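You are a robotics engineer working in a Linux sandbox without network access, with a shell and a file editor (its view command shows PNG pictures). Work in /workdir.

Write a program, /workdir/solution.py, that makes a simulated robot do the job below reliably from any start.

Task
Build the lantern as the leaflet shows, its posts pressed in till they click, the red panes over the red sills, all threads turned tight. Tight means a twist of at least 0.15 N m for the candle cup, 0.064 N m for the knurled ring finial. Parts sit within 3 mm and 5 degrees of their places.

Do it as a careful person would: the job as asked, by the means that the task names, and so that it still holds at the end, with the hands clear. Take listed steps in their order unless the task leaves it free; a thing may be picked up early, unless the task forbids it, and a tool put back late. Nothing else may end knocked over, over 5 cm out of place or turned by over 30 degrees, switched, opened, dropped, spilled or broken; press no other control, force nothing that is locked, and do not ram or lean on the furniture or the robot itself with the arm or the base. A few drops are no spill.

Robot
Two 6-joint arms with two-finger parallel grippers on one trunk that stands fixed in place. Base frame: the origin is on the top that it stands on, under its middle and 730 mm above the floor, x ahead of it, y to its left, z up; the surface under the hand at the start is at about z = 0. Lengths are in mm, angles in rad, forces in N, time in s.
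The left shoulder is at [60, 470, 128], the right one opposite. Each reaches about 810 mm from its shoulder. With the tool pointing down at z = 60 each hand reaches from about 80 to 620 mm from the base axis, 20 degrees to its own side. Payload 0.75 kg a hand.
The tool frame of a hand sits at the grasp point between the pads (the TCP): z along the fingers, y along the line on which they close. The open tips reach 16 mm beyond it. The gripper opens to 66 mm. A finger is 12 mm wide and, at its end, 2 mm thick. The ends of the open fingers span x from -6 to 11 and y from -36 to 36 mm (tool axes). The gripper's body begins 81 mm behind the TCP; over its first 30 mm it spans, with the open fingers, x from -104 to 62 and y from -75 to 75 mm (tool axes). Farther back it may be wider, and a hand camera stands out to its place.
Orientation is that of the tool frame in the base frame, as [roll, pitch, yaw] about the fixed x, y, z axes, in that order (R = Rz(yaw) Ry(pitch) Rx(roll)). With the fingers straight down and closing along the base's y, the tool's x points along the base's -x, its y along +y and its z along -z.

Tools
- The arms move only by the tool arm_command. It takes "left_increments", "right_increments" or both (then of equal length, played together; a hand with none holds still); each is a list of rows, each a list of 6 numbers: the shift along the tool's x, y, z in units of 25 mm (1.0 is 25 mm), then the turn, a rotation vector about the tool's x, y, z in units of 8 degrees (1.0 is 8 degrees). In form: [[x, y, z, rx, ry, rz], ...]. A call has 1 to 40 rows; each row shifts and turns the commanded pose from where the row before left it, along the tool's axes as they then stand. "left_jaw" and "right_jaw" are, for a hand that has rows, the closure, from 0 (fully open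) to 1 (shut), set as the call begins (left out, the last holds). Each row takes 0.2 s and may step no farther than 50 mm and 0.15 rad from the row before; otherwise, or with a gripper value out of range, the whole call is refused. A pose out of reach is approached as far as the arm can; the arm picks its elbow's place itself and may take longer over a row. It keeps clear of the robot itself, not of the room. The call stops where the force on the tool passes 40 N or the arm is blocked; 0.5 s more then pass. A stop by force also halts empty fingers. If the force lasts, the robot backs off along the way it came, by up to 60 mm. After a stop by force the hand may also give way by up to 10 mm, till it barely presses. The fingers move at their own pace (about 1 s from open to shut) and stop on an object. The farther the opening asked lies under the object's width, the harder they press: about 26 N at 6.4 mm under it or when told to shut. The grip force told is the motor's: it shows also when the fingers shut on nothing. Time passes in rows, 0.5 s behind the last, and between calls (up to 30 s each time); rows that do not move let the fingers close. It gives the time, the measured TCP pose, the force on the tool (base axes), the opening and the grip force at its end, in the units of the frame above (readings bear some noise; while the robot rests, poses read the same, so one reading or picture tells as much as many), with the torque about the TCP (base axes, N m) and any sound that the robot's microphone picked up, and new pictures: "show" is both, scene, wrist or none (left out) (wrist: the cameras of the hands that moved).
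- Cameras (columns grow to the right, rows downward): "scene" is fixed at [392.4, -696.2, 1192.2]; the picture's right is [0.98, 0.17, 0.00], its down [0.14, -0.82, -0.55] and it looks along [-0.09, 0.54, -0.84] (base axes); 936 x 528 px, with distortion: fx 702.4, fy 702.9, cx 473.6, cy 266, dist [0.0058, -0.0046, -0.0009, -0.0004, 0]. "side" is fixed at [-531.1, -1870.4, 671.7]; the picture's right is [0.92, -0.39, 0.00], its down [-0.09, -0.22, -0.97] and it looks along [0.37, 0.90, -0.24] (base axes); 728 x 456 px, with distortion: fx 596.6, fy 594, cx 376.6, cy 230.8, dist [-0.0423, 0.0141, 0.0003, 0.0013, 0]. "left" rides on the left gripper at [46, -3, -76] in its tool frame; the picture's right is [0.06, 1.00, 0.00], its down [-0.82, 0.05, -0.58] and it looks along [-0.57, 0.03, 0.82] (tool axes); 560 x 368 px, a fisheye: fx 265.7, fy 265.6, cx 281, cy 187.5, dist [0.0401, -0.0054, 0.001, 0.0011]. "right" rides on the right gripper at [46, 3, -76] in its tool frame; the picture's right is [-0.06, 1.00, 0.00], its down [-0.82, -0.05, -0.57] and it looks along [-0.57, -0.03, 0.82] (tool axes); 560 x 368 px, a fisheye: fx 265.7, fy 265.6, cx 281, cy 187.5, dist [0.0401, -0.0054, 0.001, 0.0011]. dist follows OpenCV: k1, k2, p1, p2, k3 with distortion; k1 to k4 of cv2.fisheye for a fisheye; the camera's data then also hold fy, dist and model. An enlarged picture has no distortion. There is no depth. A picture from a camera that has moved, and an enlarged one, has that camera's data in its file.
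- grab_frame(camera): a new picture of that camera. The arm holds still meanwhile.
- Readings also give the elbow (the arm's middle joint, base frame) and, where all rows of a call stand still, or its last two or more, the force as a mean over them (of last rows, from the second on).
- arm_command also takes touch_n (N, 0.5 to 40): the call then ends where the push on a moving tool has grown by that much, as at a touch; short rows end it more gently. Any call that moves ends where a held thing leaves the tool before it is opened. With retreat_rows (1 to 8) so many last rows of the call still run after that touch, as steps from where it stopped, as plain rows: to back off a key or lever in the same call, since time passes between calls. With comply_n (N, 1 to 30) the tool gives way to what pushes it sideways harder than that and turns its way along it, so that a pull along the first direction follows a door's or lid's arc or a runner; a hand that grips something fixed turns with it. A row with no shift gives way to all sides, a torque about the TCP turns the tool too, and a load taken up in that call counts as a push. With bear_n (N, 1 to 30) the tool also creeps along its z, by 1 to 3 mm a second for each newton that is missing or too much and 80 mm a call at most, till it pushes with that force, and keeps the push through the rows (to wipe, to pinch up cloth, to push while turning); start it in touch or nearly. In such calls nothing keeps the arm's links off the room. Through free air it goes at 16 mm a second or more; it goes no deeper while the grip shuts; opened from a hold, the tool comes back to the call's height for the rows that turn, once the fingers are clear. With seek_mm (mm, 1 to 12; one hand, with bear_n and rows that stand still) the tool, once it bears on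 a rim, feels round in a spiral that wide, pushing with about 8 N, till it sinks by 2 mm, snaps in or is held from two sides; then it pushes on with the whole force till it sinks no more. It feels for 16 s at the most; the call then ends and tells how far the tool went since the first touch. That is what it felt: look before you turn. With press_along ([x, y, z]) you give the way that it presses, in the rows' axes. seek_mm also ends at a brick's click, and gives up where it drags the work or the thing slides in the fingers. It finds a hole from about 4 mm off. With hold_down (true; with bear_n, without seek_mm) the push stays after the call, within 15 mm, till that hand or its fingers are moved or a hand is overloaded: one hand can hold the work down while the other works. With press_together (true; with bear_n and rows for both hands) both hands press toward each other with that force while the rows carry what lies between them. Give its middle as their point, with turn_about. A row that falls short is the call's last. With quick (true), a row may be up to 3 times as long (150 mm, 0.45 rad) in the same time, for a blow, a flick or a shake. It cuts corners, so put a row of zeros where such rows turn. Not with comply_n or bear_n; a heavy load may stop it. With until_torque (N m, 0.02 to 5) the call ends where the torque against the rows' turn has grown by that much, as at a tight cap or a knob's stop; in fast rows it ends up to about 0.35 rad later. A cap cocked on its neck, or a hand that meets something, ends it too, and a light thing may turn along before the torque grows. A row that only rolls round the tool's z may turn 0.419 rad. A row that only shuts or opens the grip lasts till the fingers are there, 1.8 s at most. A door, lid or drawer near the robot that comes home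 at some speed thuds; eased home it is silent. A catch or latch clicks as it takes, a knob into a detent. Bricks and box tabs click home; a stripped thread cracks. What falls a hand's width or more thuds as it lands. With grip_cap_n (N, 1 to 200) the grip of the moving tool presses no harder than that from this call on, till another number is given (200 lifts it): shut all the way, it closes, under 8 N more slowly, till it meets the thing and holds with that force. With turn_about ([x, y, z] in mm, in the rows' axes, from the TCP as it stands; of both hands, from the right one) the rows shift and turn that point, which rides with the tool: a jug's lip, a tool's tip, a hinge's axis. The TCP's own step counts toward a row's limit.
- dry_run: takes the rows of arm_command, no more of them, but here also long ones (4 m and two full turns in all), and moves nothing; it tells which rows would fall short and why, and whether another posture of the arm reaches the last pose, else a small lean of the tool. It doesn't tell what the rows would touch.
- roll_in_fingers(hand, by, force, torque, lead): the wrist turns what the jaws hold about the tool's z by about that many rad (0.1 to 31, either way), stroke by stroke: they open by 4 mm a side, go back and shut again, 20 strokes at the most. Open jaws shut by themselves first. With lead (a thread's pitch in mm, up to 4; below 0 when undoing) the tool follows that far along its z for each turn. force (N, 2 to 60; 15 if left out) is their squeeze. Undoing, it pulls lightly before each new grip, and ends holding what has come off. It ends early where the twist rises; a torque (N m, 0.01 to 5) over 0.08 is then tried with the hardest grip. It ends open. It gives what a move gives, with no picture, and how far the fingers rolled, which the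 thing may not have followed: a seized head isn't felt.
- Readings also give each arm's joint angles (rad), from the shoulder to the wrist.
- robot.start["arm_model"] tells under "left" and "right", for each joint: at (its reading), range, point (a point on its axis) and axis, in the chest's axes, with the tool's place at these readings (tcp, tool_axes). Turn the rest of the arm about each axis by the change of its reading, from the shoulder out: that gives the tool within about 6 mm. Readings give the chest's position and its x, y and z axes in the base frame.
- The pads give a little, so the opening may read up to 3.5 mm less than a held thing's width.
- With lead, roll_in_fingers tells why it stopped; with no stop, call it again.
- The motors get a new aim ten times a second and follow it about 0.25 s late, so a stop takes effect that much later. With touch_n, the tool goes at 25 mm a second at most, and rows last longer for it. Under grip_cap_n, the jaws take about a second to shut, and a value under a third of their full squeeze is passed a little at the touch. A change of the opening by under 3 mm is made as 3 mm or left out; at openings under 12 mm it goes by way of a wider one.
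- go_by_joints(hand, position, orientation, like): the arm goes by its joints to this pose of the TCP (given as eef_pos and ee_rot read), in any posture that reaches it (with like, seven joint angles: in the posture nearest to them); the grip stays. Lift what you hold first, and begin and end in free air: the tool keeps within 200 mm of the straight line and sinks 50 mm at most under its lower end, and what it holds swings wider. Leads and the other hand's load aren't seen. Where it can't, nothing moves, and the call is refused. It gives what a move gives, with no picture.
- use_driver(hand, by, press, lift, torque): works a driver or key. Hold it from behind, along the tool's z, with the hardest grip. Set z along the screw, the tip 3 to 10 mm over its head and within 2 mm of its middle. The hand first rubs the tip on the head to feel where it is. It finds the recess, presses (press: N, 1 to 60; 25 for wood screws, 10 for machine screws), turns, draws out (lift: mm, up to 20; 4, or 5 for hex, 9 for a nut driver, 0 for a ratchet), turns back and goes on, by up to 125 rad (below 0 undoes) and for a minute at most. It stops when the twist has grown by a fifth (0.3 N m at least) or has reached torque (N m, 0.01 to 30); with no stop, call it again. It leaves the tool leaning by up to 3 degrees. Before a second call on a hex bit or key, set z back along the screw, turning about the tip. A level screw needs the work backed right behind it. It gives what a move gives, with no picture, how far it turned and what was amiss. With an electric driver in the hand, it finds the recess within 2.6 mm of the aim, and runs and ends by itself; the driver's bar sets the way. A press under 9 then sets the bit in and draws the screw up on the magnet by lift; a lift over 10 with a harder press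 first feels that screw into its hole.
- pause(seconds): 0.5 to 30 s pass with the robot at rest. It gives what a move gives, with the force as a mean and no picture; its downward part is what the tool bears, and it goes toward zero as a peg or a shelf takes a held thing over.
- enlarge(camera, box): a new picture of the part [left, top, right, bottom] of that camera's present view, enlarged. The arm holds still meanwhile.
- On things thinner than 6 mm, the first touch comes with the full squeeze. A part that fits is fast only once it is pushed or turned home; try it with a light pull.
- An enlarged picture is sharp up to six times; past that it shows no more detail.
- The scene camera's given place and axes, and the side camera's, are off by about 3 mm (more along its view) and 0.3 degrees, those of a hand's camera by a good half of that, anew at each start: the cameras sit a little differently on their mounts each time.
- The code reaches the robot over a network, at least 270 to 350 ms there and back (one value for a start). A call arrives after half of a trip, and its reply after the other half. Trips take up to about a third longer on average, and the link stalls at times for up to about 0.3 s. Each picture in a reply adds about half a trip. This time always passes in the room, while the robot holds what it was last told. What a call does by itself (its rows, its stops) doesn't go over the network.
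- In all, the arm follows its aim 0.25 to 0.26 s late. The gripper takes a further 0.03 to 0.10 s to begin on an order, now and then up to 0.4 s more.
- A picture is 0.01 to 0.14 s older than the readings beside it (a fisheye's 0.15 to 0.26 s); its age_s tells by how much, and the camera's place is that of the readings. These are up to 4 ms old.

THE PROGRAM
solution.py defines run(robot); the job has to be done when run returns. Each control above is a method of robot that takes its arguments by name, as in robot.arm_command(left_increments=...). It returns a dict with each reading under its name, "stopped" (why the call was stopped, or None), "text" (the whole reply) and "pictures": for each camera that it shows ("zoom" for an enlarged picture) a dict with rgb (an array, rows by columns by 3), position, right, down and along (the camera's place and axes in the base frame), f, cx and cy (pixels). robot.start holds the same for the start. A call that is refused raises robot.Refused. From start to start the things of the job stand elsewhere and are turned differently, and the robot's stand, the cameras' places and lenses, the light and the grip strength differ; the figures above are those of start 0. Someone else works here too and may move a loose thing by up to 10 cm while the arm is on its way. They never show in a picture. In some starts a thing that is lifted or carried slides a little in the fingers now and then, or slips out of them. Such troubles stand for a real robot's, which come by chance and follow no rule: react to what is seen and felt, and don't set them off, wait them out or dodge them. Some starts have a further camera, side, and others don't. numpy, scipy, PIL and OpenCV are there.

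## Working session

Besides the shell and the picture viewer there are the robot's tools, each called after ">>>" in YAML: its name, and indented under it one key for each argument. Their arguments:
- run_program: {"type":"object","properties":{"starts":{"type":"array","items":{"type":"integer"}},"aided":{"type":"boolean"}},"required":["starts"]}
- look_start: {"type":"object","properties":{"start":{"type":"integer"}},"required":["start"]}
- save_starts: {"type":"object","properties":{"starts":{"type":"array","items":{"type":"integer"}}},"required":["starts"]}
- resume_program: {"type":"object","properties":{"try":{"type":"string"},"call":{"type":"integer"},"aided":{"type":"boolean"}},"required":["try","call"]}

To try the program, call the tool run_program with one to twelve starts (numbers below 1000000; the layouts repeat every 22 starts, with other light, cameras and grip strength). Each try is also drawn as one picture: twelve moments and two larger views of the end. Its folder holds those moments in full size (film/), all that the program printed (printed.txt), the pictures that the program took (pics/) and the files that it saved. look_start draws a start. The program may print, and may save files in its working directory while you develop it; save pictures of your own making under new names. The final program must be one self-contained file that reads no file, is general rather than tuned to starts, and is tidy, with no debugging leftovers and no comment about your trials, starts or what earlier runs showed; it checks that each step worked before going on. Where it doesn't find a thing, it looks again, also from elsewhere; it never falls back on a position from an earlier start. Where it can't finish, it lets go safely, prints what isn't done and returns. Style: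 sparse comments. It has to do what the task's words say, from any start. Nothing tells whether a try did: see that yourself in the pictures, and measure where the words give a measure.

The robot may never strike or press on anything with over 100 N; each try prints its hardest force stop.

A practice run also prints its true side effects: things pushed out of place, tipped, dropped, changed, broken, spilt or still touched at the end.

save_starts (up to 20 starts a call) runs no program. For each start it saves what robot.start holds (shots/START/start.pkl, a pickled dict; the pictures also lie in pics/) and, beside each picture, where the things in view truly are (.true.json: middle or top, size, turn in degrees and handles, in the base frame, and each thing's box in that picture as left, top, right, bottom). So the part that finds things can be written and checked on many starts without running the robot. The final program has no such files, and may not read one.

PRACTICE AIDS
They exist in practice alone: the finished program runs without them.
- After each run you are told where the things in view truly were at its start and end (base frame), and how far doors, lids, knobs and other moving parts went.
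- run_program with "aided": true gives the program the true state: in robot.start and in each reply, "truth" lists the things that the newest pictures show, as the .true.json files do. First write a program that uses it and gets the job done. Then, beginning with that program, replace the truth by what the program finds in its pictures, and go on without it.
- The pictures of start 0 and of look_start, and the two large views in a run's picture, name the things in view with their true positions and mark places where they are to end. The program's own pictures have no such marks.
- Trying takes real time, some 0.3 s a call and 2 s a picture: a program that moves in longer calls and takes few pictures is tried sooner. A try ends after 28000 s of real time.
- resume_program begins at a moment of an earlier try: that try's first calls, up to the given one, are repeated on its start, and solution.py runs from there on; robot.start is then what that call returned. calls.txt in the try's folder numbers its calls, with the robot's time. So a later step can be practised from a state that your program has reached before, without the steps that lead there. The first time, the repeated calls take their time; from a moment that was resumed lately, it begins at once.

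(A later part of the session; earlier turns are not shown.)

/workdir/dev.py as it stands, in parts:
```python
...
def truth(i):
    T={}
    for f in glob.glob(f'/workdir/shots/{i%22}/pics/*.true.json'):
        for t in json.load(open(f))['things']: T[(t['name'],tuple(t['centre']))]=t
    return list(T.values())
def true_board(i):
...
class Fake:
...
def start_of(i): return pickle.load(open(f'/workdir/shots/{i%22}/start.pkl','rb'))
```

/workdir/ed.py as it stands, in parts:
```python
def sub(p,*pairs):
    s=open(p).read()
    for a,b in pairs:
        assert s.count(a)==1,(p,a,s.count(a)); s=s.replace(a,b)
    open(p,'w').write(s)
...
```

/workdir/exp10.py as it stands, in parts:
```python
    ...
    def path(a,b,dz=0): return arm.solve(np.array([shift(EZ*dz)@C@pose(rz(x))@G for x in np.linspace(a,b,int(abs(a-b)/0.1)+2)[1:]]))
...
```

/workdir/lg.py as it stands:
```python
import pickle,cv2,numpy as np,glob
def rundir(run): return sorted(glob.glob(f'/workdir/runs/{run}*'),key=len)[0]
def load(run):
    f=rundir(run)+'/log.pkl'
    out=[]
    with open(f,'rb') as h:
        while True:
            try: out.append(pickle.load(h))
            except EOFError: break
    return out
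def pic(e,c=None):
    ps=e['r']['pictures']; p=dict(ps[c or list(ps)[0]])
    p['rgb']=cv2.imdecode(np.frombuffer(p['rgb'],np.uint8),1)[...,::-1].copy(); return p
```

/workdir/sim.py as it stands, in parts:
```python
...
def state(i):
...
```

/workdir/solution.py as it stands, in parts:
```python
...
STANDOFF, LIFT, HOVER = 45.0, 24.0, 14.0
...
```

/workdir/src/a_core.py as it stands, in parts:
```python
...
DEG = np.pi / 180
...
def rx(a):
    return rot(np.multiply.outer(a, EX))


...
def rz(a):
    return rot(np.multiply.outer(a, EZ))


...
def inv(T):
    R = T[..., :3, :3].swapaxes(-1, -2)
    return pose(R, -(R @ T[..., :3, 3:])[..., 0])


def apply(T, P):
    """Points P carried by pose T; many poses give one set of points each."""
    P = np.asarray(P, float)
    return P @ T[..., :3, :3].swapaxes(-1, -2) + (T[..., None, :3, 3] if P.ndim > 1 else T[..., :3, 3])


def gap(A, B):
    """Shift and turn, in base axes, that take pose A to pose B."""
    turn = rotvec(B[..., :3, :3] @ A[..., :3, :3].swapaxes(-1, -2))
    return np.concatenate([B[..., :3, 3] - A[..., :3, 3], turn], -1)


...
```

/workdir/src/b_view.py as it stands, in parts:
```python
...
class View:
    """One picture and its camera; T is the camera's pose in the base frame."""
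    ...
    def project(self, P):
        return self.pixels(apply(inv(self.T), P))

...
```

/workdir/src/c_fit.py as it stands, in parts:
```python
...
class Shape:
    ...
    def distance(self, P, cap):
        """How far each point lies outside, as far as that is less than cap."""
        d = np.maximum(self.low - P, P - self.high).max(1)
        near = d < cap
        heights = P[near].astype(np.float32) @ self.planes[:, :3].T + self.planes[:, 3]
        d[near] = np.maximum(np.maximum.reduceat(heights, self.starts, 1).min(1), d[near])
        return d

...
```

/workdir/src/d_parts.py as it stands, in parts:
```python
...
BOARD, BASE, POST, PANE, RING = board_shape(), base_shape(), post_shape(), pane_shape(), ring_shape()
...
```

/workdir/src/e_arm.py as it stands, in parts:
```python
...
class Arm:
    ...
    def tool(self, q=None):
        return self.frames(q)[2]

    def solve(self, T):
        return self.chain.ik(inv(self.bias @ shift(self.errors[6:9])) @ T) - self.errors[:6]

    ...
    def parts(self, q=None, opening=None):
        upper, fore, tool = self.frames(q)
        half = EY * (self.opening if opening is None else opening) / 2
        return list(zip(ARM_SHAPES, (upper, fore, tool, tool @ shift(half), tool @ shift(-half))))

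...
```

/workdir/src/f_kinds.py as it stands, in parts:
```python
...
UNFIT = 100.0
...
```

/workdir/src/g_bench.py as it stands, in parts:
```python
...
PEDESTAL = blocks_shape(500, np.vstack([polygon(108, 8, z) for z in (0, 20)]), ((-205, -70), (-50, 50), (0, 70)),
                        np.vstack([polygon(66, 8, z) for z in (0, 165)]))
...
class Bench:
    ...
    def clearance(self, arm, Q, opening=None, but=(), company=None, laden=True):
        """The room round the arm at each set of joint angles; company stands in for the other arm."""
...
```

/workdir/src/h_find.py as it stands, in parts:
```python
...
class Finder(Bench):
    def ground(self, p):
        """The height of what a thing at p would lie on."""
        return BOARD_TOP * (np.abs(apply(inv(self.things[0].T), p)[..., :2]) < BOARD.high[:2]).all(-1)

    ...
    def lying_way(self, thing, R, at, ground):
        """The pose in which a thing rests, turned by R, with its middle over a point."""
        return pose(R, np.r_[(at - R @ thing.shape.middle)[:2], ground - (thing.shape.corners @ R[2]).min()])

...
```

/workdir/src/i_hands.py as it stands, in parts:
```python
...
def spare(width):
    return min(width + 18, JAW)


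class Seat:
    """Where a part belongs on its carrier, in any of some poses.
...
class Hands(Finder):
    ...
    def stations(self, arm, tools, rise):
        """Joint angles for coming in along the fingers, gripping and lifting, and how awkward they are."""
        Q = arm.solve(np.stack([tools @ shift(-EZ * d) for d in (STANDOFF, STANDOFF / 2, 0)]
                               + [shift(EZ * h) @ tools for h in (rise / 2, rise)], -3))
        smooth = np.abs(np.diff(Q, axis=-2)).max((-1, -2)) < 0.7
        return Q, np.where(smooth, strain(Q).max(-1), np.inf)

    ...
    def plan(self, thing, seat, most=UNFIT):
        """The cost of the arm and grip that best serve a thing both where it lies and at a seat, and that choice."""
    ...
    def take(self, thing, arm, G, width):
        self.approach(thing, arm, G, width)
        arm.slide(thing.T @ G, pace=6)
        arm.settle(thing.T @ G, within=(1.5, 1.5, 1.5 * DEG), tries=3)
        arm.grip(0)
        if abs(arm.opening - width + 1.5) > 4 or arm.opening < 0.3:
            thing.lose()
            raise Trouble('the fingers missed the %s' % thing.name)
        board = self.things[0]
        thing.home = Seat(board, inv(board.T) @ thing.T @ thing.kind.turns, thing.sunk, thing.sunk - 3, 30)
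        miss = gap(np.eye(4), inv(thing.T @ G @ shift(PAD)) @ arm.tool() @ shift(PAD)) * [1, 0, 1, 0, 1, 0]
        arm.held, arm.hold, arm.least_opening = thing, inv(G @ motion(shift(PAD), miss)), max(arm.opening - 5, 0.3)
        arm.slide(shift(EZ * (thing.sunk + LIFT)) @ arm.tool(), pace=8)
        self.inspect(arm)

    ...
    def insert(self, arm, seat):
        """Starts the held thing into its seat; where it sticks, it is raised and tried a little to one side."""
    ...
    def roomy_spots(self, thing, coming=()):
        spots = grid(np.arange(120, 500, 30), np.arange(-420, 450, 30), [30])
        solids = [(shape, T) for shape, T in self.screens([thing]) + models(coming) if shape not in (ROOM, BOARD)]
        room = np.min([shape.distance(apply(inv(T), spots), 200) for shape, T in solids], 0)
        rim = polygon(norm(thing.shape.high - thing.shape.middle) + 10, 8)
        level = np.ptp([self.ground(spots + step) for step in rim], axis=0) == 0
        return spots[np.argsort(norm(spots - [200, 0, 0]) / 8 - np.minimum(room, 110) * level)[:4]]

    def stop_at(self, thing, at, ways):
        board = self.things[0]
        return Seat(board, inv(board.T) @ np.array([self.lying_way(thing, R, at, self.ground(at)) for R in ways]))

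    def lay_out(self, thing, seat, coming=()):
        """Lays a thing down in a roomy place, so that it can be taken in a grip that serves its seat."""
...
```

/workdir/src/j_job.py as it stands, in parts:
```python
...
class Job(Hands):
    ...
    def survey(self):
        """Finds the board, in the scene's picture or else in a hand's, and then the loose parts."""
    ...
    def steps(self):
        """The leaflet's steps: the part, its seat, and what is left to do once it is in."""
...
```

```bash
cd /workdir && cat devtools.py exp12.py mk.sh lv.sh; cat sim.py | head -150
```

```text
# ======================================================================== DEV
import resource, time, pickle, base64, zlib, sys, traceback, io
np.set_printoptions(precision=2,suppress=True,linewidth=220)
LOG=open('log.txt','w'); REC=[None]; STATE=None; T0=time.time()
def log(*a):
    print('[%d]'%(REC[0]._n if REC[0] else -1),*a,file=LOG,flush=True)
def fmt(d): return np.round(np.r_[d[:3],d[3:]/DEG],1)
_look=Bench.look
def look(self,arm,points=None,marks=None):
    T0=arm.tool(); v=_look(self,arm,points,marks)
    log('  look',arm.name,'zoom' if points is not None else '','%.2f/%.2f'%(LASTFIT[0].score,LASTFIT[0].proof),'' if v.placed else 'UNPLACED','corr',fmt(gap(T0,arm.tool())),'sd',fmt(np.sqrt(np.diag(carry(v.cov,np.eye(4),shift(T0[:3,3]))))))
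    v.log[1]=v.T; return v
Bench.look=look
NAMES={id(v):k for k,v in list(globals().items()) if isinstance(v,(Shape,Kind))}
NAMES[id(FINGERS[0])]='FINGERS[0]'; NAMES[id(FINGERS[1])]='FINGERS[1]'
LASTFIT=[None]; FITS=[]; QUIET=[]; VIEWS=[]
_fit=Fit.__init__
def fit_init(self,view,things,*a,**k):
    _fit(self,view,things,*a,**k); views=[view]; LASTFIT[0]=self
    if len(things)==1 and hasattr(views[0],'n') and not QUIET and sys._getframe(2).f_code.co_name!='look':
        log('    fit',NAMES[id(things[0][0])],'score %.2f/%.2f n %d'%(self.score,self.proof,self.count),'x',fmt(self.x),'sd',fmt(np.sqrt(np.diag(self.cov))))
        FITS.append((views[-1].n,views[-1].T,NAMES[id(things[0][0])],self.T,self.score))
Fit.__init__=fit_init
def trace(cls,*names):
    for name in names:
        def wrap_(f,name=name):
            def g(self,*a,**k):
                t=time.process_time(); log('>',name,*[getattr(x,'name','') for x in a])
                try: return f(self,*a,**k)
                except Trouble as e: log('! trouble in',name,e); raise
                finally:
                    if time.process_time()-t>8: log('<',name,'cpu %.1f'%(time.process_time()-t))
            return g
        if hasattr(cls,name): setattr(cls,name,wrap_(getattr(cls,name)))
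trace(Bench,'travel','vantage'); trace(Hands,'take','bring','let_go','line_up','insert','lower','lay_out','set_down')
_settle=Arm.settle
def settle(self,T,point=PAD,*a,**k):
    n=REC[0]._n; r=_settle(self,T,point,*a,**k)
    log('   settle','calls',REC[0]._n-n,'left',fmt(gap(T@shift(point),self.tool()@shift(point)))); return r
Arm.settle=settle
_read=Arm.read
def read(self,reply):
    _read(self,reply)
    if reply.get('stopped') or reply.get('heard'): log('   !!',self.name,'stopped:',reply.get('stopped'),'heard:',reply.get('heard'))
Arm.read=read
_fw=fit_widely
def fit_widely(*a): LASTFIT[0]=_fw(*a); return LASTFIT[0]
_watch=Hands.watch
def watch(self,arm,seat):
    T=_watch(self,arm,seat); R=seat.poses[0][:3,:3] if arm.held.kind is PANES else np.eye(3); e=seat.error(T); P=carry(arm.hold_doubt,T,pose(R,T[:3,3]))
    log('  SEEN',arm.held.name,fmt(np.r_[e[:3]@R,e[3:]@R]),'+-',np.sqrt(np.diag(P))[:3].round(1),'from',(unit(T[:3,3]-self.other(arm).lens.T[:3,3])@R).round(1),'F',np.round(arm.reply[arm.name+'_contact_force']))
    return T
Hands.watch=watch
def logged(cls,name,show):
    f=getattr(cls,name)
    def g(self,*a,**k):
        r=f(self,*a,**k); log('  ='+name,*show(self,r,*a)); return r
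    setattr(cls,name,g)
trace(Job,'verify','sight_in','recover_part','face_wick','press_home','bear_down','screw_down','mount','sort_panes','sort_sills','ready_finial','track')
trace(Hands,'approach','put_aside','free','withdraw'); trace(Finder,'search','confirm'); trace(Spanner,'tighten')
logged(Job,'sight_in',lambda s,r,t,seat,*a:(t.name,r,t.T is not None and fmt(seat.error(t.T))))
logged(Spanner,'measure',lambda s,r,*a:('%.2f'%r,))
logged(Spanner,'feel',lambda s,r,*a:('%.2f'%r,))
logged(Arm,'grip',lambda s,r,*a:(s.name,a,s.opening))
logged(Job,'redness',lambda s,r,*a:(r,))
logged(Job,'track',lambda s,r,*a:(fmt(gap(s.things[0].T@pose(rz(30*DEG)),s.base.T)),))
logged(Hands,'take',lambda s,r,t,arm,G,w:(t.name,arm.name,'lean %.0f'%(np.arccos(np.clip(-G[2,2],-1,1))/DEG),'w',arm.opening,'hold',fmt(gap(inv(G),arm.hold))))
logged(Spanner,'swing',lambda s,r,*a:('%.2f'%r,'w',s.arm.opening,np.round(s.arm.reply[s.arm.name+'_contact_force'])))
logged(Spanner,'stroke',lambda s,r,l:(r,len(s.yaws),'lean %.0f'%(s.lean/DEG),l[1::3]))
logged(Hands,'enters',lambda s,r,a,seat:(a.held.name,r))
def short(r): return [l for l in r['text'].split('\n') if not l.startswith(('right','chest','left','clock'))]
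_pic=Bench.picture
def picture(self,arm,points=None):
    v=_pic(self,arm,points); v.n=REC[0]._n; v.log=[v.n,v.T,[(NAMES[id(s)],U,m) for s,U,m in v.blockers],[(t.name,NAMES[id(t.shape)],t.T,t.firm,t.placed) for t in self.standing()]]; VIEWS.append(v.log); return v
Bench.picture=picture
_g=Finder.guesses
def guesses(self,view,thing,*a):
    QUIET.append(1); r=_g(self,view,thing,*a); QUIET.pop()
    log('   guesses',thing.name,' '.join('%.2f/%.2f%s'%(f.proof,f.score,np.round(apply(f.T,thing.shape.middle)).astype(int).tolist()) for f in r[:2]))
    if r: FITS.append((view.n,view.T,NAMES[id(thing.shape)],r[0].T,r[0].score))
    return r
Finder.guesses=guesses
CLASSES={c.__name__:c for c in (Job,Arm,Chain,View,Thing,Seat)}
class Saver(pickle.Pickler):
    def persistent_id(self,o):
        if isinstance(o,Recorder): return 'REC[0]'
        if isinstance(o,(Shape,Kind)): return NAMES[id(o)]
        if isinstance(o,type) and o.__name__ in CLASSES: return o.__name__
        if isinstance(o,np.ndarray) and o.dtype==np.uint8 and o.size>9999: return 'None'
class Loader(pickle.Unpickler):
    def persistent_load(self,name): return eval(name)
def checkpoint(job,label):
    b=io.BytesIO(); Saver(b,2).dump(job); n=REC[0]._n
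    open('cp_%d.txt'%n,'w').write(base64.b64encode(zlib.compress(b.getvalue())).decode()); log('CHECKPOINT',label,'cpu %.0f'%time.process_time(),'real %.0f'%(time.time()-T0),'rss',resource.getrusage(0).ru_maxrss//1024)
    pickle.dump((VIEWS,FITS),open('fits.pkl','wb'))
def restore(): return Loader(io.BytesIO(zlib.decompress(base64.b64decode(STATE[1])))).load()
def run(robot):
    robot=Recorder(robot); REC[0]=robot
    if STATE: robot._n=STATE[0]
    try: body(robot)
    except Exception: traceback.print_exc(file=LOG); LOG.flush(); print(traceback.format_exc()[-300:])
    pickle.dump((VIEWS,FITS),open('fits.pkl','wb')); log('cpu',time.process_time())

STOP=99; LIMIT=8400
_sills=Job.sort_sills
Job.sort_sills=lambda s:_sills(s) if s.first_red is None else None
_mount=Job.mount; MIS=[]
def mount(s,*a):
    try: return _mount(s,*a)
    except Trouble as e: MIS.append('%d:%s'%(REC[0]._n,str(e).replace('the ',''))); raise
Job.mount=mount
def body(robot):
    failed=[]
    if STATE: j=restore()
    else:
        j=Job(robot); j.done=0; j.prepare()
        for t in j.loose: log('FOUND',t.name,None if t.T is None else (t.centre.round(),round(np.arccos(np.clip(t.T[2,2],-1,1))/DEG)))
        checkpoint(j,'survey')
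    try:
        for k,step in enumerate(j.steps()):
            if j.done<=k<STOP:
                if step[0]=='candle' and failed: continue
                log('STEP',k,step[0])
                try: j.persist(j.mount,*step)
                except Trouble as e:
                    failed.append(step[0]); log('FAILED',step[0],e); j.stand_back()
                    if len(failed)>1 or step[0] in ('post','crown ring','dome'): break
                j.done=k+1; checkpoint(j,step[0])
        j.stand_back()
    finally: print('FAILED' if failed else 'OK',failed,j.done,'; '.join(MIS))
#!/bin/bash
# mk.sh EXP [RUN CALL]
cat src/*.py rec.py devtools.py $1 > solution.py
if [ -n "$2" ]; then echo "STATE=($3,'$(cat runs/$2/cp_$3.txt)')" >> solution.py; fi
python -c "import ast;ast.parse(open('solution.py').read())"
#!/bin/bash
# lv.sh RUN a b [pattern]
d=$(ls -d runs/$1* | head -1)
awk -v a=$2 -v b=$3 'match($0,/^\[[0-9]+\]/){n=substr($0,2,RLENGTH-2)+0} n>=a&&n<=b' $d/log.txt | grep -E "${4:-.}" | grep -v "> travel" | sed -E 's/ sd \[.*//; s/  +/ /g; s/\[ /[/g; s/\. / /g; s/\.\]/]/g' | cut -c1-170
"""kinematic dry run of the whole job, with perfect sight"""
from dev import *
def state(i):
    j=Job(Fake(start_of(i))); B=true_board(i); j.things=kit_at(B)+j.loose; j.base=j.things[1]; th=truth(i); rng=np.random.default_rng(i)
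    for thing,name in zip(j.loose,('dome','ring','candle','cup','finial')):
        tr=[t for t in th if t['name'].endswith(name)]; kind=thing.kind
        if tr: t=tr[0]; c=np.array(t['centre']); R=rz(t['yaw']*DEG if name!='candle' else rng.uniform(0,7))@rx(t.get('tilt',0)*DEG)
        else: c=apply(B,[rng.uniform(-220,-110),rng.uniform(-140,120),12]); R=rz(rng.uniform(0,7))@rx(103*DEG)
        if name=='ring': R=B[:3,:3]@rz(30*DEG)
        T=pose(R,c-R@kind.shape.middle); T[2,3]=max(j.ground(c),3*(name=='dome'))-(kind.shape.corners@R[2]).min(); thing.T=T
    j.base.placed=True; j.first_red=0
    for k,t in enumerate(j.things[8:14]): t.name=['red pane','brass pane'][k>2]
    return j
class Refused(Exception): pass
Fake.Refused=Refused
def follow(self,path,pace=26,push=None,jaw=None,**k):
    self.q=np.array(path[-1]); self.opening=self.opening if jaw is None else jaw
    if push is not None: self.heard.add('snap')
    return True
def settle(self,T,point=PAD,above=0,**k): self.q=self.solve(shift(EZ*above)@T); return True
def grip(self,o,f=200): self.opening=o if o else W[0]-1.5 if sys._getframe(1).f_code.co_name!='press_home' else 5
def dip(self,d): self.q=self.solve(shift(-EZ*d)@self.tool())
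Arm.follow,Arm.settle,Arm.grip,Arm.dip=follow,settle,grip,dip; W=[0]; OUT=[]
class F:
    def __init__(s,T): s.T=T; s.score=s.proof=.9; s.count=99; s.placed=s.sound=True
Bench.look=lambda s,*a,**k:F(np.eye(4)); Hands.refit=lambda s,t,*a,**k:F(t.T); Hands.inspect=lambda s,arm,m=None:setattr(arm,'hold_doubt',s.slip(arm,1 if arm.opening<5 else .1)+covariance(np.repeat([1.2,.005],3)))
def look(s,arm,*a,**k): return F(arm.tool()@arm.mount)
def gauge(s,arm,view,noise):
    P=arm.hold_doubt; arm.hold_doubt=P@np.linalg.solve(P+noise,noise); OUT[-1]+='.'; return True
Bench.look=look; Hands.gauge=gauge; Job.sight_in=lambda s,t,seat,*a:(setattr(t,'T',seat.nearest(t.T)),1)[1]
Job.track=Job.face_wick=Job.sort_sills=lambda s,*a:None
_take=Hands.take
def take(s,t,arm,G,w): W[0]=w; OUT.append('%s%d%s'%(arm.name[0],round(np.arccos(np.clip(-G[2,2],-1,1))/DEG),'e'*(w in(58,28.4)))); _take(s,t,arm,G,w)
Hands.take=take
def tighten(sp,tw): OUT.append('(%s%d/%.1f)'%(sp.arm.name[0],round(sp.lean/DEG),np.ptp(sp.yaws))); sp.swing(sp.yaws[-1]); sp.job.withdraw(sp.arm); return True
Spanner.tighten=tighten
_lg=Hands.let_go
def let_go(s,arm,seat):
    if arm.held.kind is PANES: OUT.append('v%d'%((arm.tool()@arm.hold)[2,3]-33.8))
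    return _lg(s,arm,seat)
Hands.let_go=let_go
if __name__=='__main__':
  for i in map(int,sys.argv[1:]):
    j=state(i); OUT.clear(); t0=time.time()
    try:
        j.ready_finial(); OUT.append('%.0fs'%(time.time()-t0))
        for step in j.steps(): OUT.append('|'); j.mount(*step)
        for a in j.arms: j.park(a)
    except Trouble as e:
        import traceback; OUT.append('TROUBLE %s %s'%(e,[f.name for f in traceback.extract_tb(e.__traceback__)][1:]))
    print('%2d'%i,' '.join(OUT).replace(' | ','|'),'%.0fs'%(time.time()-t0),flush=True)
```

```bash
cd /workdir && export OMP_NUM_THREADS=1 OPENBLAS_NUM_THREADS=1 && cat dev.py | head -60; cat rec.py; cat > /tmp/t15.py <<'EOF'
import sys; sys.path.insert(0,'/workdir')
from sim import *
for i in (15,):
    j=state(i); c=j.loose[2]; print([ (t['name'],t['centre'],t.get('yaw'),t.get('tilt')) for t in truth(i) if t['name'].endswith(('candle','cup','dome','ring'))])
    seat=list(zip(range(2),j.steps()))[1][1][1]
    C=c.centre
    for yaw in range(0,360,30):
        R=rz(yaw*DEG)@rx(90*DEG); c.T=j.lying_way(c,R,C,j.ground(C))
        cost,ch=j.plan(c,seat)
        n=0
        if not ch:
            st=j.stop_at(c,j.roomy_spots(c)[0],c.kind.lies); n=j.plan(c,st)[0]
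        print(yaw,round(cost,1),bool(ch) and (ch[0].name,round(np.arccos(-ch[1][2,2])/DEG)),n, 'dist board',BOARD.distance(apply(inv(j.things[0].T),c.corners),50).min().round(1))
EOF
python /tmp/t15.py
```

```text
import glob,sys,json,pickle,time
from scipy import optimize,ndimage
for _f in sorted(glob.glob('/workdir/src/*.py')): exec(compile(open(_f).read(),_f,'exec'))
from lg import *; from mont import *
np.set_printoptions(precision=2,suppress=True,linewidth=200)
def draw(view,things,others=(),k=1,crop=False,step=3,col=(255,255,0)):
    im=np.ascontiguousarray(view.rgb[...,::-1]); im=cv2.resize(im,None,fx=k,fy=k,interpolation=cv2.INTER_CUBIC); A=[]
    for s,T in things:
        P,D,w=outline(view,s,T,list(things)+list(others),step)
        if not len(P): continue
        uv=(view.project(P)+.5)*k-.5; A.append(uv)
        for p in uv: cv2.circle(im,(int(p[0]*16),int(p[1]*16)),8,col,-1,cv2.LINE_AA,4)
    if crop and A:
        A=np.vstack(A); lo=np.maximum(A.min(0)-25,0).astype(int); hi=(A.max(0)+25).astype(int); im=im[lo[1]:hi[1],lo[0]:hi[0]]
    return im
def shapefit(make,p0,obs,free,iters=((6,2),(4,1.3),(3,.8),(3,.7)),psig=2.0,others=None):
    """obs: list of [view,T,sigma6]; joint fit of shape parameters and one pose a view"""
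    p=dict(p0); n=len(free)
    for reach,width in iters:
        sh=make(**p); shs=[make(**{**p,k:p[k]+.05}) for k in free]; rows=[]
        for i,o in enumerate(obs):
            v,T,sg=o[:3]; eye=apply(inv(T),v.T[:3,3]); P,D,w=outline(v,sh,T,o[3] if len(o)>3 else (),4)
            S=sh.segments(eye); Po=apply(inv(T),P); A=S[:,:3]; d=S[:,3:6]-A
            t=np.clip(((Po[:,None]-A)*d).sum(2)/np.maximum((d*d).sum(1),1e-9),0,1); e=np.linalg.norm(A+t[...,None]*d-Po[:,None],axis=2)+(S[:,6]<=0)*9; ix=e.argmin(1); t=t[np.arange(len(ix)),ix][:,None]
            uv,al,no=normals(v,P,D); J=np.zeros((len(P),n+6*len(obs)))
            for j,s2 in enumerate(shs):
                S2=s2.segments(eye)[ix]; J[:,j]=((v.project(apply(T,S2[:,:3]*(1-t)+S2[:,3:6]*t))-uv)*no).sum(1)/.05
            F=Fit.__new__(Fit); F.frame=shift(T[:3,3]); F.x=np.zeros(6)
            J[:,n+6*i:n+6*i+6]=F.slopes(v,P,no); rows.append((J,w)+edge_candidates(v,uv,al,no,reach))
        J,w,off,cl=(np.concatenate(v) for v in zip(*rows)); dx=np.zeros(J.shape[1]); sig=np.r_[[psig]*n,np.concatenate([np.maximum(o[2],1e-6) for o in obs])]
        for s in np.geomspace(width,.55*width,7):
            near=cl*np.exp(-.5*((off-(J@dx)[:,None])/s)**2)+1e-12; fo=near.sum(1); k=w*fo/(fo+.12)/(s*s*12)
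            H=(J*k[:,None]).T@J+np.diag(sig**-2.); dx=np.linalg.solve(H,(k*(near*off).sum(1)/fo)@J)
        for j,k in enumerate(free): p[k]+=dx[j]
        for i,o in enumerate(obs): o[1]=moved(o[1],dx[n+6*i:n+6*i+6])
    sd=np.sqrt(np.diag(np.linalg.inv(H)))
    print(' '.join(f'{k}={p[k]:.2f}({sd[j]:.2f})' for j,k in enumerate(free)),'inl',(fo>.2).mean().round(2))
    return p
def truth(i):
    T={}
    for f in glob.glob(f'/workdir/shots/{i%22}/pics/*.true.json'):
        for t in json.load(open(f))['things']: T[(t['name'],tuple(t['centre']))]=t
    return list(T.values())
def true_board(i):
    th=truth(i); r=[t for t in th if t['name']=='crown ring'][0]; a=(r['yaw']+90)*DEG; B=pose(rz(a),np.array(r['centre'])+rz(a)@[-78,-178,-5]); B[2,3]=10
    for _ in range(2):
        P=[];Q=[]
        for t in th:
            if 'post' in t['name']: c=np.array(POST_HOLES)
            elif 'pane' in t['name']: c=np.array(PANE_SLOTS)+[-0.6,0]
            else: continue
            l=apply(inv(B),t['centre'])[:2]; P.append(c[np.linalg.norm(c-l,axis=1).argmin()]); Q.append(t['centre'][:2])
        P=np.array(P,float);Q=np.array(Q); p=P-P.mean(0); q=Q-Q.mean(0); a=np.arctan2((p[:,0]*q[:,1]-p[:,1]*q[:,0]).sum(),(p*q).sum())
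        B=pose(rz(a),np.r_[Q.mean(0)-rz(a)[:2,:2]@P.mean(0),10])
    return B
def rd(r,h): return pose(Rotation.from_euler('xyz',r[h+'_ee_rot']).as_matrix(),r[h+'_eef_pos'])

class Fake:
    def __init__(self,start): self.start=start
def start_of(i): return pickle.load(open(f'/workdir/shots/{i%22}/start.pkl','rb'))

LAST=[None]
class Recorder:
    def __init__(self, robot):
        import pickle
        self._r=robot; self.start=robot.start; self.Refused=robot.Refused; self._n=0; self._p=pickle
        self._f=open('log.pkl','wb'); self._dump('start',{},robot.start,0); self.note=None
    def _dump(self,name,kw,r,dt):
        r=dict(r)
        if r.get('pictures'):
            r['pictures']={c:{**p,'rgb':cv2.imencode('.jpg',np.ascontiguousarray(p['rgb'][...,::-1]),[cv2.IMWRITE_JPEG_QUALITY,97,cv2.IMWRITE_JPEG_SAMPLING_FACTOR,cv2.IMWRITE_JPEG_SAMPLING_FACTOR_444])[1].tobytes()} for c,p in r['pictures'].items()}
        self._p.dump(dict(n=self._n,name=name,kw=kw,r=r,dt=dt,note=getattr(self,'note',None) if self._n else None),self._f); self._f.flush()
    def __getattr__(self,name):
        if name=='note': return None
        f=getattr(self._r,name)
        def g(**kw):
            t=time.time()
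            if t-T0>LIMIT: raise TimeoutError('time')
            r=f(**kw); self._n+=1; LAST[0]=r; self._dump(name,kw,r,time.time()-t); return r
        return g
[('pillar candle', [189.0, -333.0, 18.0], -86.0, 90), ('crown ring', [453.0, 242.0, 15.0], -88.0, 0), ('lantern dome', [489.0, 422.0, 57.0], -23.0, 0), ('candle cup', [139.0, 311.0, 15.0], 123.0, 0)]
0 100.0 False 100.0 dist board 22.0
30 5.6 ('right', 50) 0 dist board 14.7
60 4.5 ('right', 50) 0 dist board 12.6
90 5.9 ('right', 50) 0 dist board 17.3
120 100.0 False 100.0 dist board 12.8
150 7.8 ('right', 70) 0 dist board 14.0
180 5.3 ('right', 50) 0 dist board 22.0
210 4.1 ('right', 50) 0 dist board 15.1
240 4.6 ('right', 50) 0 dist board 12.9
270 10.3 ('right', 70) 0 dist board 17.3
300 100.0 False 100.0 dist board 13.1
330 100.0 False 100.0 dist board 14.4
```

```bash
cd /workdir && export OMP_NUM_THREADS=1 OPENBLAS_NUM_THREADS=1 && cat > /tmp/t15.py <<'EOF'
import sys; sys.path.insert(0,'/workdir')
from sim import *
ims=[]
for i in (1,2,4,6,8,11,15,17):
    t=[t for t in truth(i) if t['name'].endswith('candle')][0]; print(i,{k:v for k,v in t.items() if k not in('box','name')})
    v=View(start_of(i)['pictures']['scene']); c=np.array(t['centre']); u=v.project(c).astype(int)
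    im=v.rgb[max(u[1]-40,0):u[1]+40,max(u[0]-40,0):u[0]+40,::-1]; im=cv2.resize(im,(280,280),interpolation=cv2.INTER_CUBIC); cv2.putText(im,'%d %d'%(i,t['yaw']),(5,20),0,.6,(0,255,255),2); ims.append(im)
cv2.imwrite('v/a.png',np.vstack([np.hstack(ims[:4]),np.hstack(ims[4:])]))
EOF
python /tmp/t15.py
```

```text
1 {'centre': [230.0, -428.0, 18.0], 'size': [36.0, 36.0, 46.0], 'yaw': 177.0, 'tilt': 90, 'foot_top_z': [-3.0, 39.0]}
2 {'centre': [135.0, -329.0, 18.0], 'size': [36.0, 36.0, 46.0], 'yaw': 90.0, 'tilt': 90, 'foot_top_z': [-3.0, 39.0]}
4 {'centre': [111.0, -265.0, 18.0], 'size': [36.0, 36.0, 46.0], 'yaw': 77.0, 'tilt': 90, 'foot_top_z': [-3.0, 39.0]}
6 {'centre': [152.0, -320.0, 18.0], 'size': [36.0, 36.0, 46.0], 'yaw': 90.0, 'tilt': 90, 'foot_top_z': [-7.0, 43.0]}
8 {'centre': [190.0, -285.0, 18.0], 'size': [36.0, 36.0, 46.0], 'yaw': -81.0, 'tilt': 90, 'foot_top_z': [-3.0, 39.0]}
11 {'centre': [112.0, -217.0, 18.0], 'size': [36.0, 36.0, 46.0], 'yaw': -91.0, 'tilt': 90, 'foot_top_z': [-7.0, 43.0]}
15 {'centre': [189.0, -333.0, 18.0], 'size': [36.0, 36.0, 46.0], 'yaw': -86.0, 'tilt': 90, 'foot_top_z': [-7.0, 43.0]}
17 {'centre': [142.0, -186.0, 18.0], 'size': [36.0, 36.0, 46.0], 'yaw': 89.0, 'tilt': 90, 'foot_top_z': [-7.0, 43.0]}
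```

View /workdir/v/a.png

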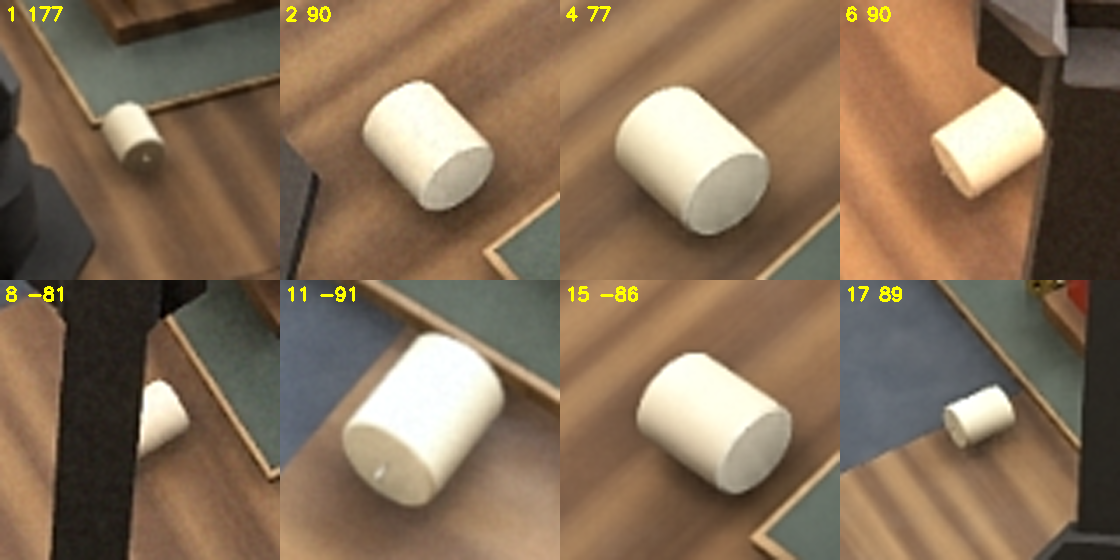

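```bash
cd /workdir && export OMP_NUM_THREADS=1 OPENBLAS_NUM_THREADS=1 && sed -i "s/R=rz(t\['yaw'\]\*DEG if name!='candle' else rng.uniform(0,7))/R=rz(t['yaw']*DEG if name!='candle' else (wrap(t['yaw']+45,180)-45)*DEG)/" sim.py && cat > /tmp/t15.py <<'EOF'
import sys; sys.path.insert(0,'/workdir')
from sim import *
for i in (1,2,4,6,8,11,15,17):
    j=state(i); c=j.loose[2]
    seat=list(zip(range(2),j.steps()))[1][1][1]
    cost,ch=j.plan(c,seat)
    print(i,round(cost,1),bool(ch) and (ch[0].name,round(np.arccos(-ch[1][2,2])/DEG),ch[0].solve(c.T@ch[1])))
j=state(15); c=j.loose[2]; C=c.centre; arm=j.arms[1]
for yaw in (0,300,330):
  c.T=j.lying_way(c,rz(yaw*DEG)@rx(90*DEG),C,j.ground(C)); res=[]
  for G,w,cost in c.kind.grips:
    Q,b=j.stations(arm,c.T@c.kind.turns@G,LIFT)
    for k in np.flatnonzero(np.isfinite(b)):
        r=j.clearance(arm,Q[k],spare(w),[c],[],False); T=arm.tool(Q[k,2])
        ped=min(PEDESTAL.distance(apply(inv(arm.foot)@U,s.points),200).min() for s,U in arm.parts(Q[k,2],54)[2:])
        res.append((r.min().round(1),b[k].round(1),ped.round(),T[:3,2].round(2),T[:3,1].round(2),Q[k,2].round(2)))
  print(yaw,len(res))
  for r in sorted(res,key=lambda r:-r[0])[:4]: print('  ',*r)
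EOF
python /tmp/t15.py
```

```text
1 6.4 ('right', 50, array([-0.48,  0.23,  2.35,  0.58,  1.17,  0.84]))
2 100.0 False
4 4.5 ('right', 50, array([ 1.94,  0.27,  2.26, -0.63,  1.14, -0.55]))
6 100.0 False
8 7.8 ('right', 70, array([ 1.3 , -0.09,  2.48, -0.52,  0.68, -1.6 ]))
11 4.7 ('right', 50, array([ 1.93,  0.31,  2.19, -0.75,  1.07, -0.68]))
15 100.0 False
17 4.7 ('right', 50, array([ 1.79,  0.36,  2.11, -0.81,  1.04, -0.77]))
0 880
   9.3 0.4 38.0 [-0.  0. -1.] [-1. -0.  0.] [ 0.79 -0.12  2.44  0.    0.83 -0.78]
   9.2 2.5 46.0 [-0.   -0.34 -0.94] [ 1. -0. -0.] [ 0.99  0.09  2.28 -0.21  1.07  2.69]
   9.2 3.4 50.0 [-0.   -0.5  -0.87] [ 1. -0. -0.] [ 1.06  0.22  2.2  -0.26  1.2   2.79]
   9.1 0.1 50.0 [-0.   -0.5  -0.87] [-1.  0.  0.] [ 1.07  0.24  2.19 -0.26  1.2  -0.35]
300 654
   12.5 0.3 49.0 [-0.  0. -1.] [-0.5   0.87  0.  ] [ 0.82 -0.13  2.44  0.    0.83  0.3 ]
   10.7 0.7 55.0 [ 0.15  0.09 -0.98] [-0.5   0.87  0.  ] [ 0.85 -0.18  2.5  -0.09  0.66  0.4 ]
   6.5 0.0 55.0 [-0.15 -0.09 -0.98] [-0.5   0.87  0.  ] [0.77 0.01 2.34 0.05 0.97 0.22]
   5.7 0.6 45.0 [-0.13  0.22 -0.97] [-0.48  0.84  0.26] [ 0.52 -0.13  2.48  0.36  0.83 -0.25]
330 648
   12.5 0.3 48.0 [-0.  0. -1.] [-0.87  0.5   0.  ] [ 0.81 -0.13  2.44  0.    0.83 -0.24]
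   11.6 0.0 59.0 [-0.09 -0.15 -0.98] [-0.87  0.5   0.  ] [ 0.85  0.01  2.33 -0.04  0.97 -0.17]
   7.4 0.7 51.0 [ 0.09  0.15 -0.98] [-0.87  0.5   0.  ] [ 0.78 -0.18  2.5   0.07  0.66 -0.32]
   7.3 0.0 66.0 [-0.  0. -1.] [-0.87  0.5   0.  ] [ 0.83 -0.06  2.38  0.    0.82 -0.22]
```

```bash
cd /workdir && export OMP_NUM_THREADS=1 OPENBLAS_NUM_THREADS=1 && cat ed.py && python - <<'EOF'
from ed import *
sub('src/i_hands.py',"""        board = self.things[0]
        return Seat(board, inv(board.T) @ np.array([self.lying_way(thing, R, at, self.ground(at)) for R in ways]))
""","""        board, poses = self.things[0], [self.lying_way(thing, R, at, self.ground(at)) @ thing.kind.turns for R in ways]
        return Seat(board, inv(board.T) @ np.vstack(poses))
""")
EOF
(python sim.py 1 2 4 > o1.txt &  python sim.py 6 15 17 > o2.txt; wait; cat o1.txt o2.txt)
```

```text
def sub(p,*pairs):
    s=open(p).read()
    for a,b in pairs:
        assert s.count(a)==1,(p,a,s.count(a)); s=s.replace(a,b)
    open(p,'w').write(s)
def between(p,a,b,new):
    s=open(p).read(); i=s.index(a); j=s.index(b,i) if b else len(s); open(p,'w').write(s[:i]+new+s[j:])
 1 l120 9s|l10...... (l0/4.8)|r50...|l30...|l30...|l20...|l20...|l20...|l20...|l50.... v5|r20e.... v29|r30.... v0|r50...... v5|r30.... v0|r50.... v5|l0...|l30...|r90...... (l40/2.2) 40s
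 2 0s|l10...... (l0/4.8)|TROUBLE no way to grip the candle ['mount', 'fetch', 'lay_out'] 46s
 4 r100 10s|l10...... (l0/4.8)|r50....|l20...|l20...|l20...|l20...|l20...|l20...|l40.... v0|l60.... v11|r30.... v0|r50.... v5|r30.... v0|r50.... v5|l0...|l20...|l70...... (l30/2.4) 35s
 6 0s|l30...... (l0/4.8)|TROUBLE no way to grip the candle ['mount', 'fetch', 'lay_out'] 56s
15 l110 10s|l20...... (l0/4.8)|TROUBLE no way to grip the candle ['mount', 'fetch', 'lay_out'] 55s
17 0s|l10...... (l0/4.8)|r50...|l20...|l20...|l20...|l20...|l20...|l20...|l40.... v0|l60.... v11|r30.... v0|r50.... v5|r30.... v0|r50.... v5|l0...|l20...|r60...... (l30/2.4) 27sTraceback (most recent call last):
  File "<stdin>", line 2, in <module>
  File "/workdir/ed.py", line 3, in sub
    for a,b in pairs:
        ^^^
ValueError: too many values to unpack (expected 2)
```

```bash
cd /workdir && export OMP_NUM_THREADS=1 OPENBLAS_NUM_THREADS=1 && python - <<'EOF'
from ed import *
sub('src/i_hands.py',("""        board = self.things[0]
        return Seat(board, inv(board.T) @ np.array([self.lying_way(thing, R, at, self.ground(at)) for R in ways]))
""","""        board, poses = self.things[0], [self.lying_way(thing, R, at, self.ground(at)) @ thing.kind.turns for R in ways]
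        return Seat(board, inv(board.T) @ np.vstack(poses))
"""))
EOF
cat > /tmp/t15.py <<'EOF'
import sys; sys.path.insert(0,'/workdir')
from sim import *
for i in (2,6,15):
    j=state(i); c=j.loose[2]; t0=time.time()
    seat=list(zip(range(2),j.steps()))[1][1][1]; OUT.clear()
    arm=j.arms[1]; res=[]
    for G,w,cost in c.kind.grips:
      if cost<UNFIT:
        Q,b=j.stations(arm,c.T@c.kind.turns@G,LIFT)
        for k in range(24):
            T=c.T@c.kind.turns[k]@G
            if T[2,2]>-.6 or abs(T[2,1])>.3: continue
            r=j.clearance(arm,Q[k],spare(w),[c],[],False)
            res.append((r.round(1),b[k].round(1),T[:3,2].round(2),T[:3,1].round(2),Q[k,0].round(2),Q[k,2].round(2)))
    for r in sorted(res,key=lambda r:-r[0].min())[:4]: print('  ',*r)
    j.lay_out(c,seat); print(i,OUT,c.centre,c.T[:3,2],time.time()-t0)
EOF
python /tmp/t15.py
```

```text
   [ -4.4 -12.4 -14.7 -14.7 -14.7] 0.9 [ 0.34 -0.24 -0.91] [ 0.   -0.97  0.26] [ 1.69 -0.11  2.34 -0.34  1.23 -1.34] [ 1.61 -0.02  2.44 -0.4   1.03 -1.31]
   [ -5.9 -13.1 -18.4 -18.4 -18.4] 0.9 [ 0.5  -0.22 -0.84] [ 0.   -0.97  0.26] [ 1.88 -0.04  2.36 -0.44  1.27 -1.1 ] [ 1.79  0.05  2.46 -0.52  1.07 -1.07]
   [ -6.5 -12.2 -19.5 -19.5 -19.5] 1.8 [ 0.5  -0.22 -0.84] [-0.    0.97 -0.26] [ 1.86 -0.05  2.35 -0.45  1.27  2.02] [ 1.77  0.03  2.46 -0.53  1.08  2.05]
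   [ -5.4 -12.1 -19.6 -19.6 -19.6] 2.2 [ 0.64 -0.2  -0.74] [-0.    0.97 -0.26] [ 2.04  0.05  2.36 -0.52  1.32  2.23] [ 1.92  0.13  2.47 -0.63  1.14  2.27]
2 ['r90'] [ 150.   -150.     17.55] [0. 1. 0.] 13.574890375137329
   [4.4 2.3 0.2 0.2 0.2] 0.8 [ 0.34 -0.24 -0.91] [ 0.   -0.97  0.26] [ 1.6  -0.08  2.31 -0.37  1.21 -1.4 ] [ 1.53  0.01  2.41 -0.43  1.01 -1.38]
   [-0.7 -4.5 -4.9 -4.9 -4.9] 1.6 [ 0.5  -0.22 -0.84] [-0.    0.97 -0.26] [ 1.77 -0.04  2.34 -0.49  1.24  1.96] [ 1.67  0.05  2.44 -0.58  1.05  2.  ]
   [ 0.6 -6.8 -7.1 -7.1 -7.1] 0.8 [ 0.5  -0.22 -0.84] [ 0.   -0.97  0.26] [ 1.79 -0.03  2.34 -0.48  1.24 -1.16] [ 1.69  0.06  2.44 -0.57  1.05 -1.12]
   [ -0.6  -8.1 -12.  -12.  -12. ] 2.1 [ 0.64 -0.2  -0.74] [-0.    0.97 -0.26] [ 1.95  0.06  2.36 -0.58  1.29  2.18] [ 1.83  0.14  2.45 -0.69  1.11  2.23]
6 ['r90'] [ 150.   -150.     17.55] [-1.  0.  0.] 14.63412618637085
   [ 2.4  0.9 -0.5 -0.5 -0.5] 1.2 [ 0.36 -0.22 -0.91] [ 0.07 -0.96  0.26] [ 1.44 -0.15  2.37 -0.44  1.14 -1.59] [ 1.34 -0.04  2.46 -0.52  0.93 -1.56]
   [-7.5 -7.  -6.5 -6.5 -6.5] 2.1 [ 0.51 -0.19 -0.84] [-0.07  0.96 -0.26] [ 1.62 -0.13  2.42 -0.58  1.17  1.8 ] [ 1.49 -0.01  2.51 -0.7   0.96  1.86]
   [-10.   -9.5 -10.2  -9.   -9. ] 1.6 [ 0.51 -0.19 -0.84] [ 0.07 -0.96  0.26] [ 1.65 -0.12  2.43 -0.57  1.17 -1.32] [ 1.52 -0.01  2.51 -0.7   0.96 -1.26]
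   [-20.7 -18.3 -15.8 -15.8 -15.8] 3.0 [ 0.66 -0.15 -0.74] [-0.07  0.96 -0.26] [ 1.83 -0.05  2.47 -0.69  1.21  2.07] [ 1.67  0.06  2.55 -0.85  1.01  2.14]
15 ['r90'] [150.   -60.    17.55] [-0.71 -0.71  0.  ] 13.341397523880005
```

```bash
cd /workdir && export OMP_NUM_THREADS=1 OPENBLAS_NUM_THREADS=1 && cat > t9.py <<'EOF'
from dev import *
Fake.grab_frame=lambda s,camera:{'pictures':{camera:s.start['pictures'][camera]}}
Finder.search=lambda *a:None
_fw=fit_widely; L=[]
def fit_widely(*a): f=_fw(*a); L.append('%.2f/%.2f n%d %s'%(f.score,f.proof,f.count,np.r_[f.x[:3],f.x[3:]/DEG].round())); return f
import dev; dev.fit_widely=fit_widely
for i in map(int,sys.argv[1:]):
    j=Job(Fake(start_of(i))); t=time.time(); L.clear()
    try: j.survey(); d=gap(true_board(i),j.things[0].T); print(i,np.r_[d[:2],d[5]/DEG].round(1),*L,'%.0fs'%(time.time()-t),flush=True)
    except Trouble as e: print(i,e,L)
EOF
(python t9.py $(seq 0 10) > o1.txt & python t9.py $(seq 11 21) > o2.txt; wait; cat o1.txt o2.txt)
```

```text
0 [-1.3  1.5  0.4] 0.84/0.81 n526 [ 2.  2.  1. -1.  2.  2.] 0.77/0.67 n514 [ 1.  6. -2. -0. -4.  0.] 3s
1 [-6.1  3.   0.1] 0.71/0.69 n1433 [ 5. -4.  1. -2.  1. -5.] 0.71/0.64 n776 [12. -3. -1. -1. -1.  2.] 3s
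2 [-0.1  2.   0.2] 0.71/0.66 n1256 [ 2. -8. -1. -1. -2. -2.] 0.80/0.70 n620 [-0. -5.  2. -0.  1. -3.] 3s
3 [ 0.  -1.9  0.2] 0.73/0.70 n1381 [-0. -3. -2. -1. -0.  1.] 0.77/0.67 n756 [-1.  2.  5.  1.  1.  1.] 3s
4 [ 1.7 -8.6  0.1] 0.77/0.73 n1008 [ 6.  9.  0.  4. -3. -4.] 0.80/0.74 n952 [-2. 12. -1.  1. -0. -3.] 3s
5 [ 1.3 -3.5  0.1] 0.71/0.68 n1462 [-0.  6.  1. -1.  2. -1.] 0.73/0.69 n783 [-1.  4. -2. -0. -1.  1.] 3s
6 [1.9 0.  0.5] 0.81/0.78 n601 [-4.  1.  1. -3.  3. -1.] 0.78/0.69 n561 [-7. -2.  3.  4.  4. -5.] 3s
7 [-2.5 -0.9  0.3] 0.76/0.73 n1258 [ 4. 11.  4.  0.  2.  4.] 0.70/0.60 n889 [ 7.  2. -1. -3. -4. -3.] 3s
8 [1.6 2.1 0.1] 0.79/0.75 n807 [-5. -1.  1. -5.  5.  4.] 0.78/0.73 n1026 [-1.  1. -0.  0. -2.  0.] 3s
9 [-3.   1.5  0.2] 0.77/0.71 n1243 [ 6. -3. -1. -1. -2. -1.] 0.82/0.76 n789 [ 8. -4. -2. -1.  1.  1.] 3s
10 [1.4 2.2 0.1] 0.75/0.67 n612 [ 4.  4. -5.  3.  2.  1.] 0.79/0.67 n592 [ 2. -3.  0.  0.  1.  1.] 3s
11 [-0.1  0.9  0.2] 0.86/0.81 n473 [ 2.  0. -2. -3.  3.  0.] 0.81/0.74 n636 [ 1. -1.  3. -1. -1.  1.] 3s
12 [ 3.7 -3.3  0.2] 0.81/0.79 n1062 [-2.  7. -0.  1.  0. -0.] 0.83/0.74 n677 [ 1.  0. -1. -2. -0. -1.] 3s
13 [-0.1  3.3  0.1] 0.71/0.67 n1187 [ 1.  5.  1. -1.  4. -1.] 0.78/0.71 n869 [ 3.  1. -3. -2. -4. -1.] 3s
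14 [-0.8  8.2  0.2] 0.78/0.75 n1133 [ 2. -2. -1.  0.  3. -3.] 0.75/0.66 n595 [-1. -1.  1.  1. -3.  2.] 3s
15 [2.4 3.2 0.2] 0.79/0.72 n930 [ 2.  3. -2. -1.  4. -2.] 0.82/0.75 n510 [ -2. -10.   0.   2.   4.  -0.] 3s
16 [-6.6  1.6  0.5] 0.80/0.73 n523 [ 7. -1.  1. -1.  3.  0.] 0.75/0.72 n1026 [ 6. -3.  2. -1. -1. -3.] 3s
17 [-0.3  8.5  0.4] 0.79/0.74 n874 [-2. -9.  1. -2.  1. -0.] 0.77/0.70 n770 [ 2. -8.  1.  1. -0.  0.] 3s
18 [0.1 3.5 0.2] 0.74/0.70 n1439 [-1. -4.  1.  1. -0. -2.] 0.80/0.73 n581 [ 1. -4.  1. -3. -1. -0.] 3s
19 [ 0.9 -2.  -0. ] 0.68/0.64 n1456 [ 7. -0. -2.  3. -4.  4.] 0.81/0.72 n642 [2. 2. 4. 0. 0. 4.] 3s
20 [0.3 8.5 0.2] 0.65/0.61 n1332 [ 2. -5.  0.  2.  0. -1.] 0.80/0.72 n502 [-2. -9.  2.  3.  3. -4.] 3s
21 [-0.9 -3.9 -0.2] 0.76/0.71 n1332 [ 3.  7. -2.  2. -1.  1.] 0.71/0.66 n768 [ 1.  1.  2.  2.  3. -3.] 3s
```

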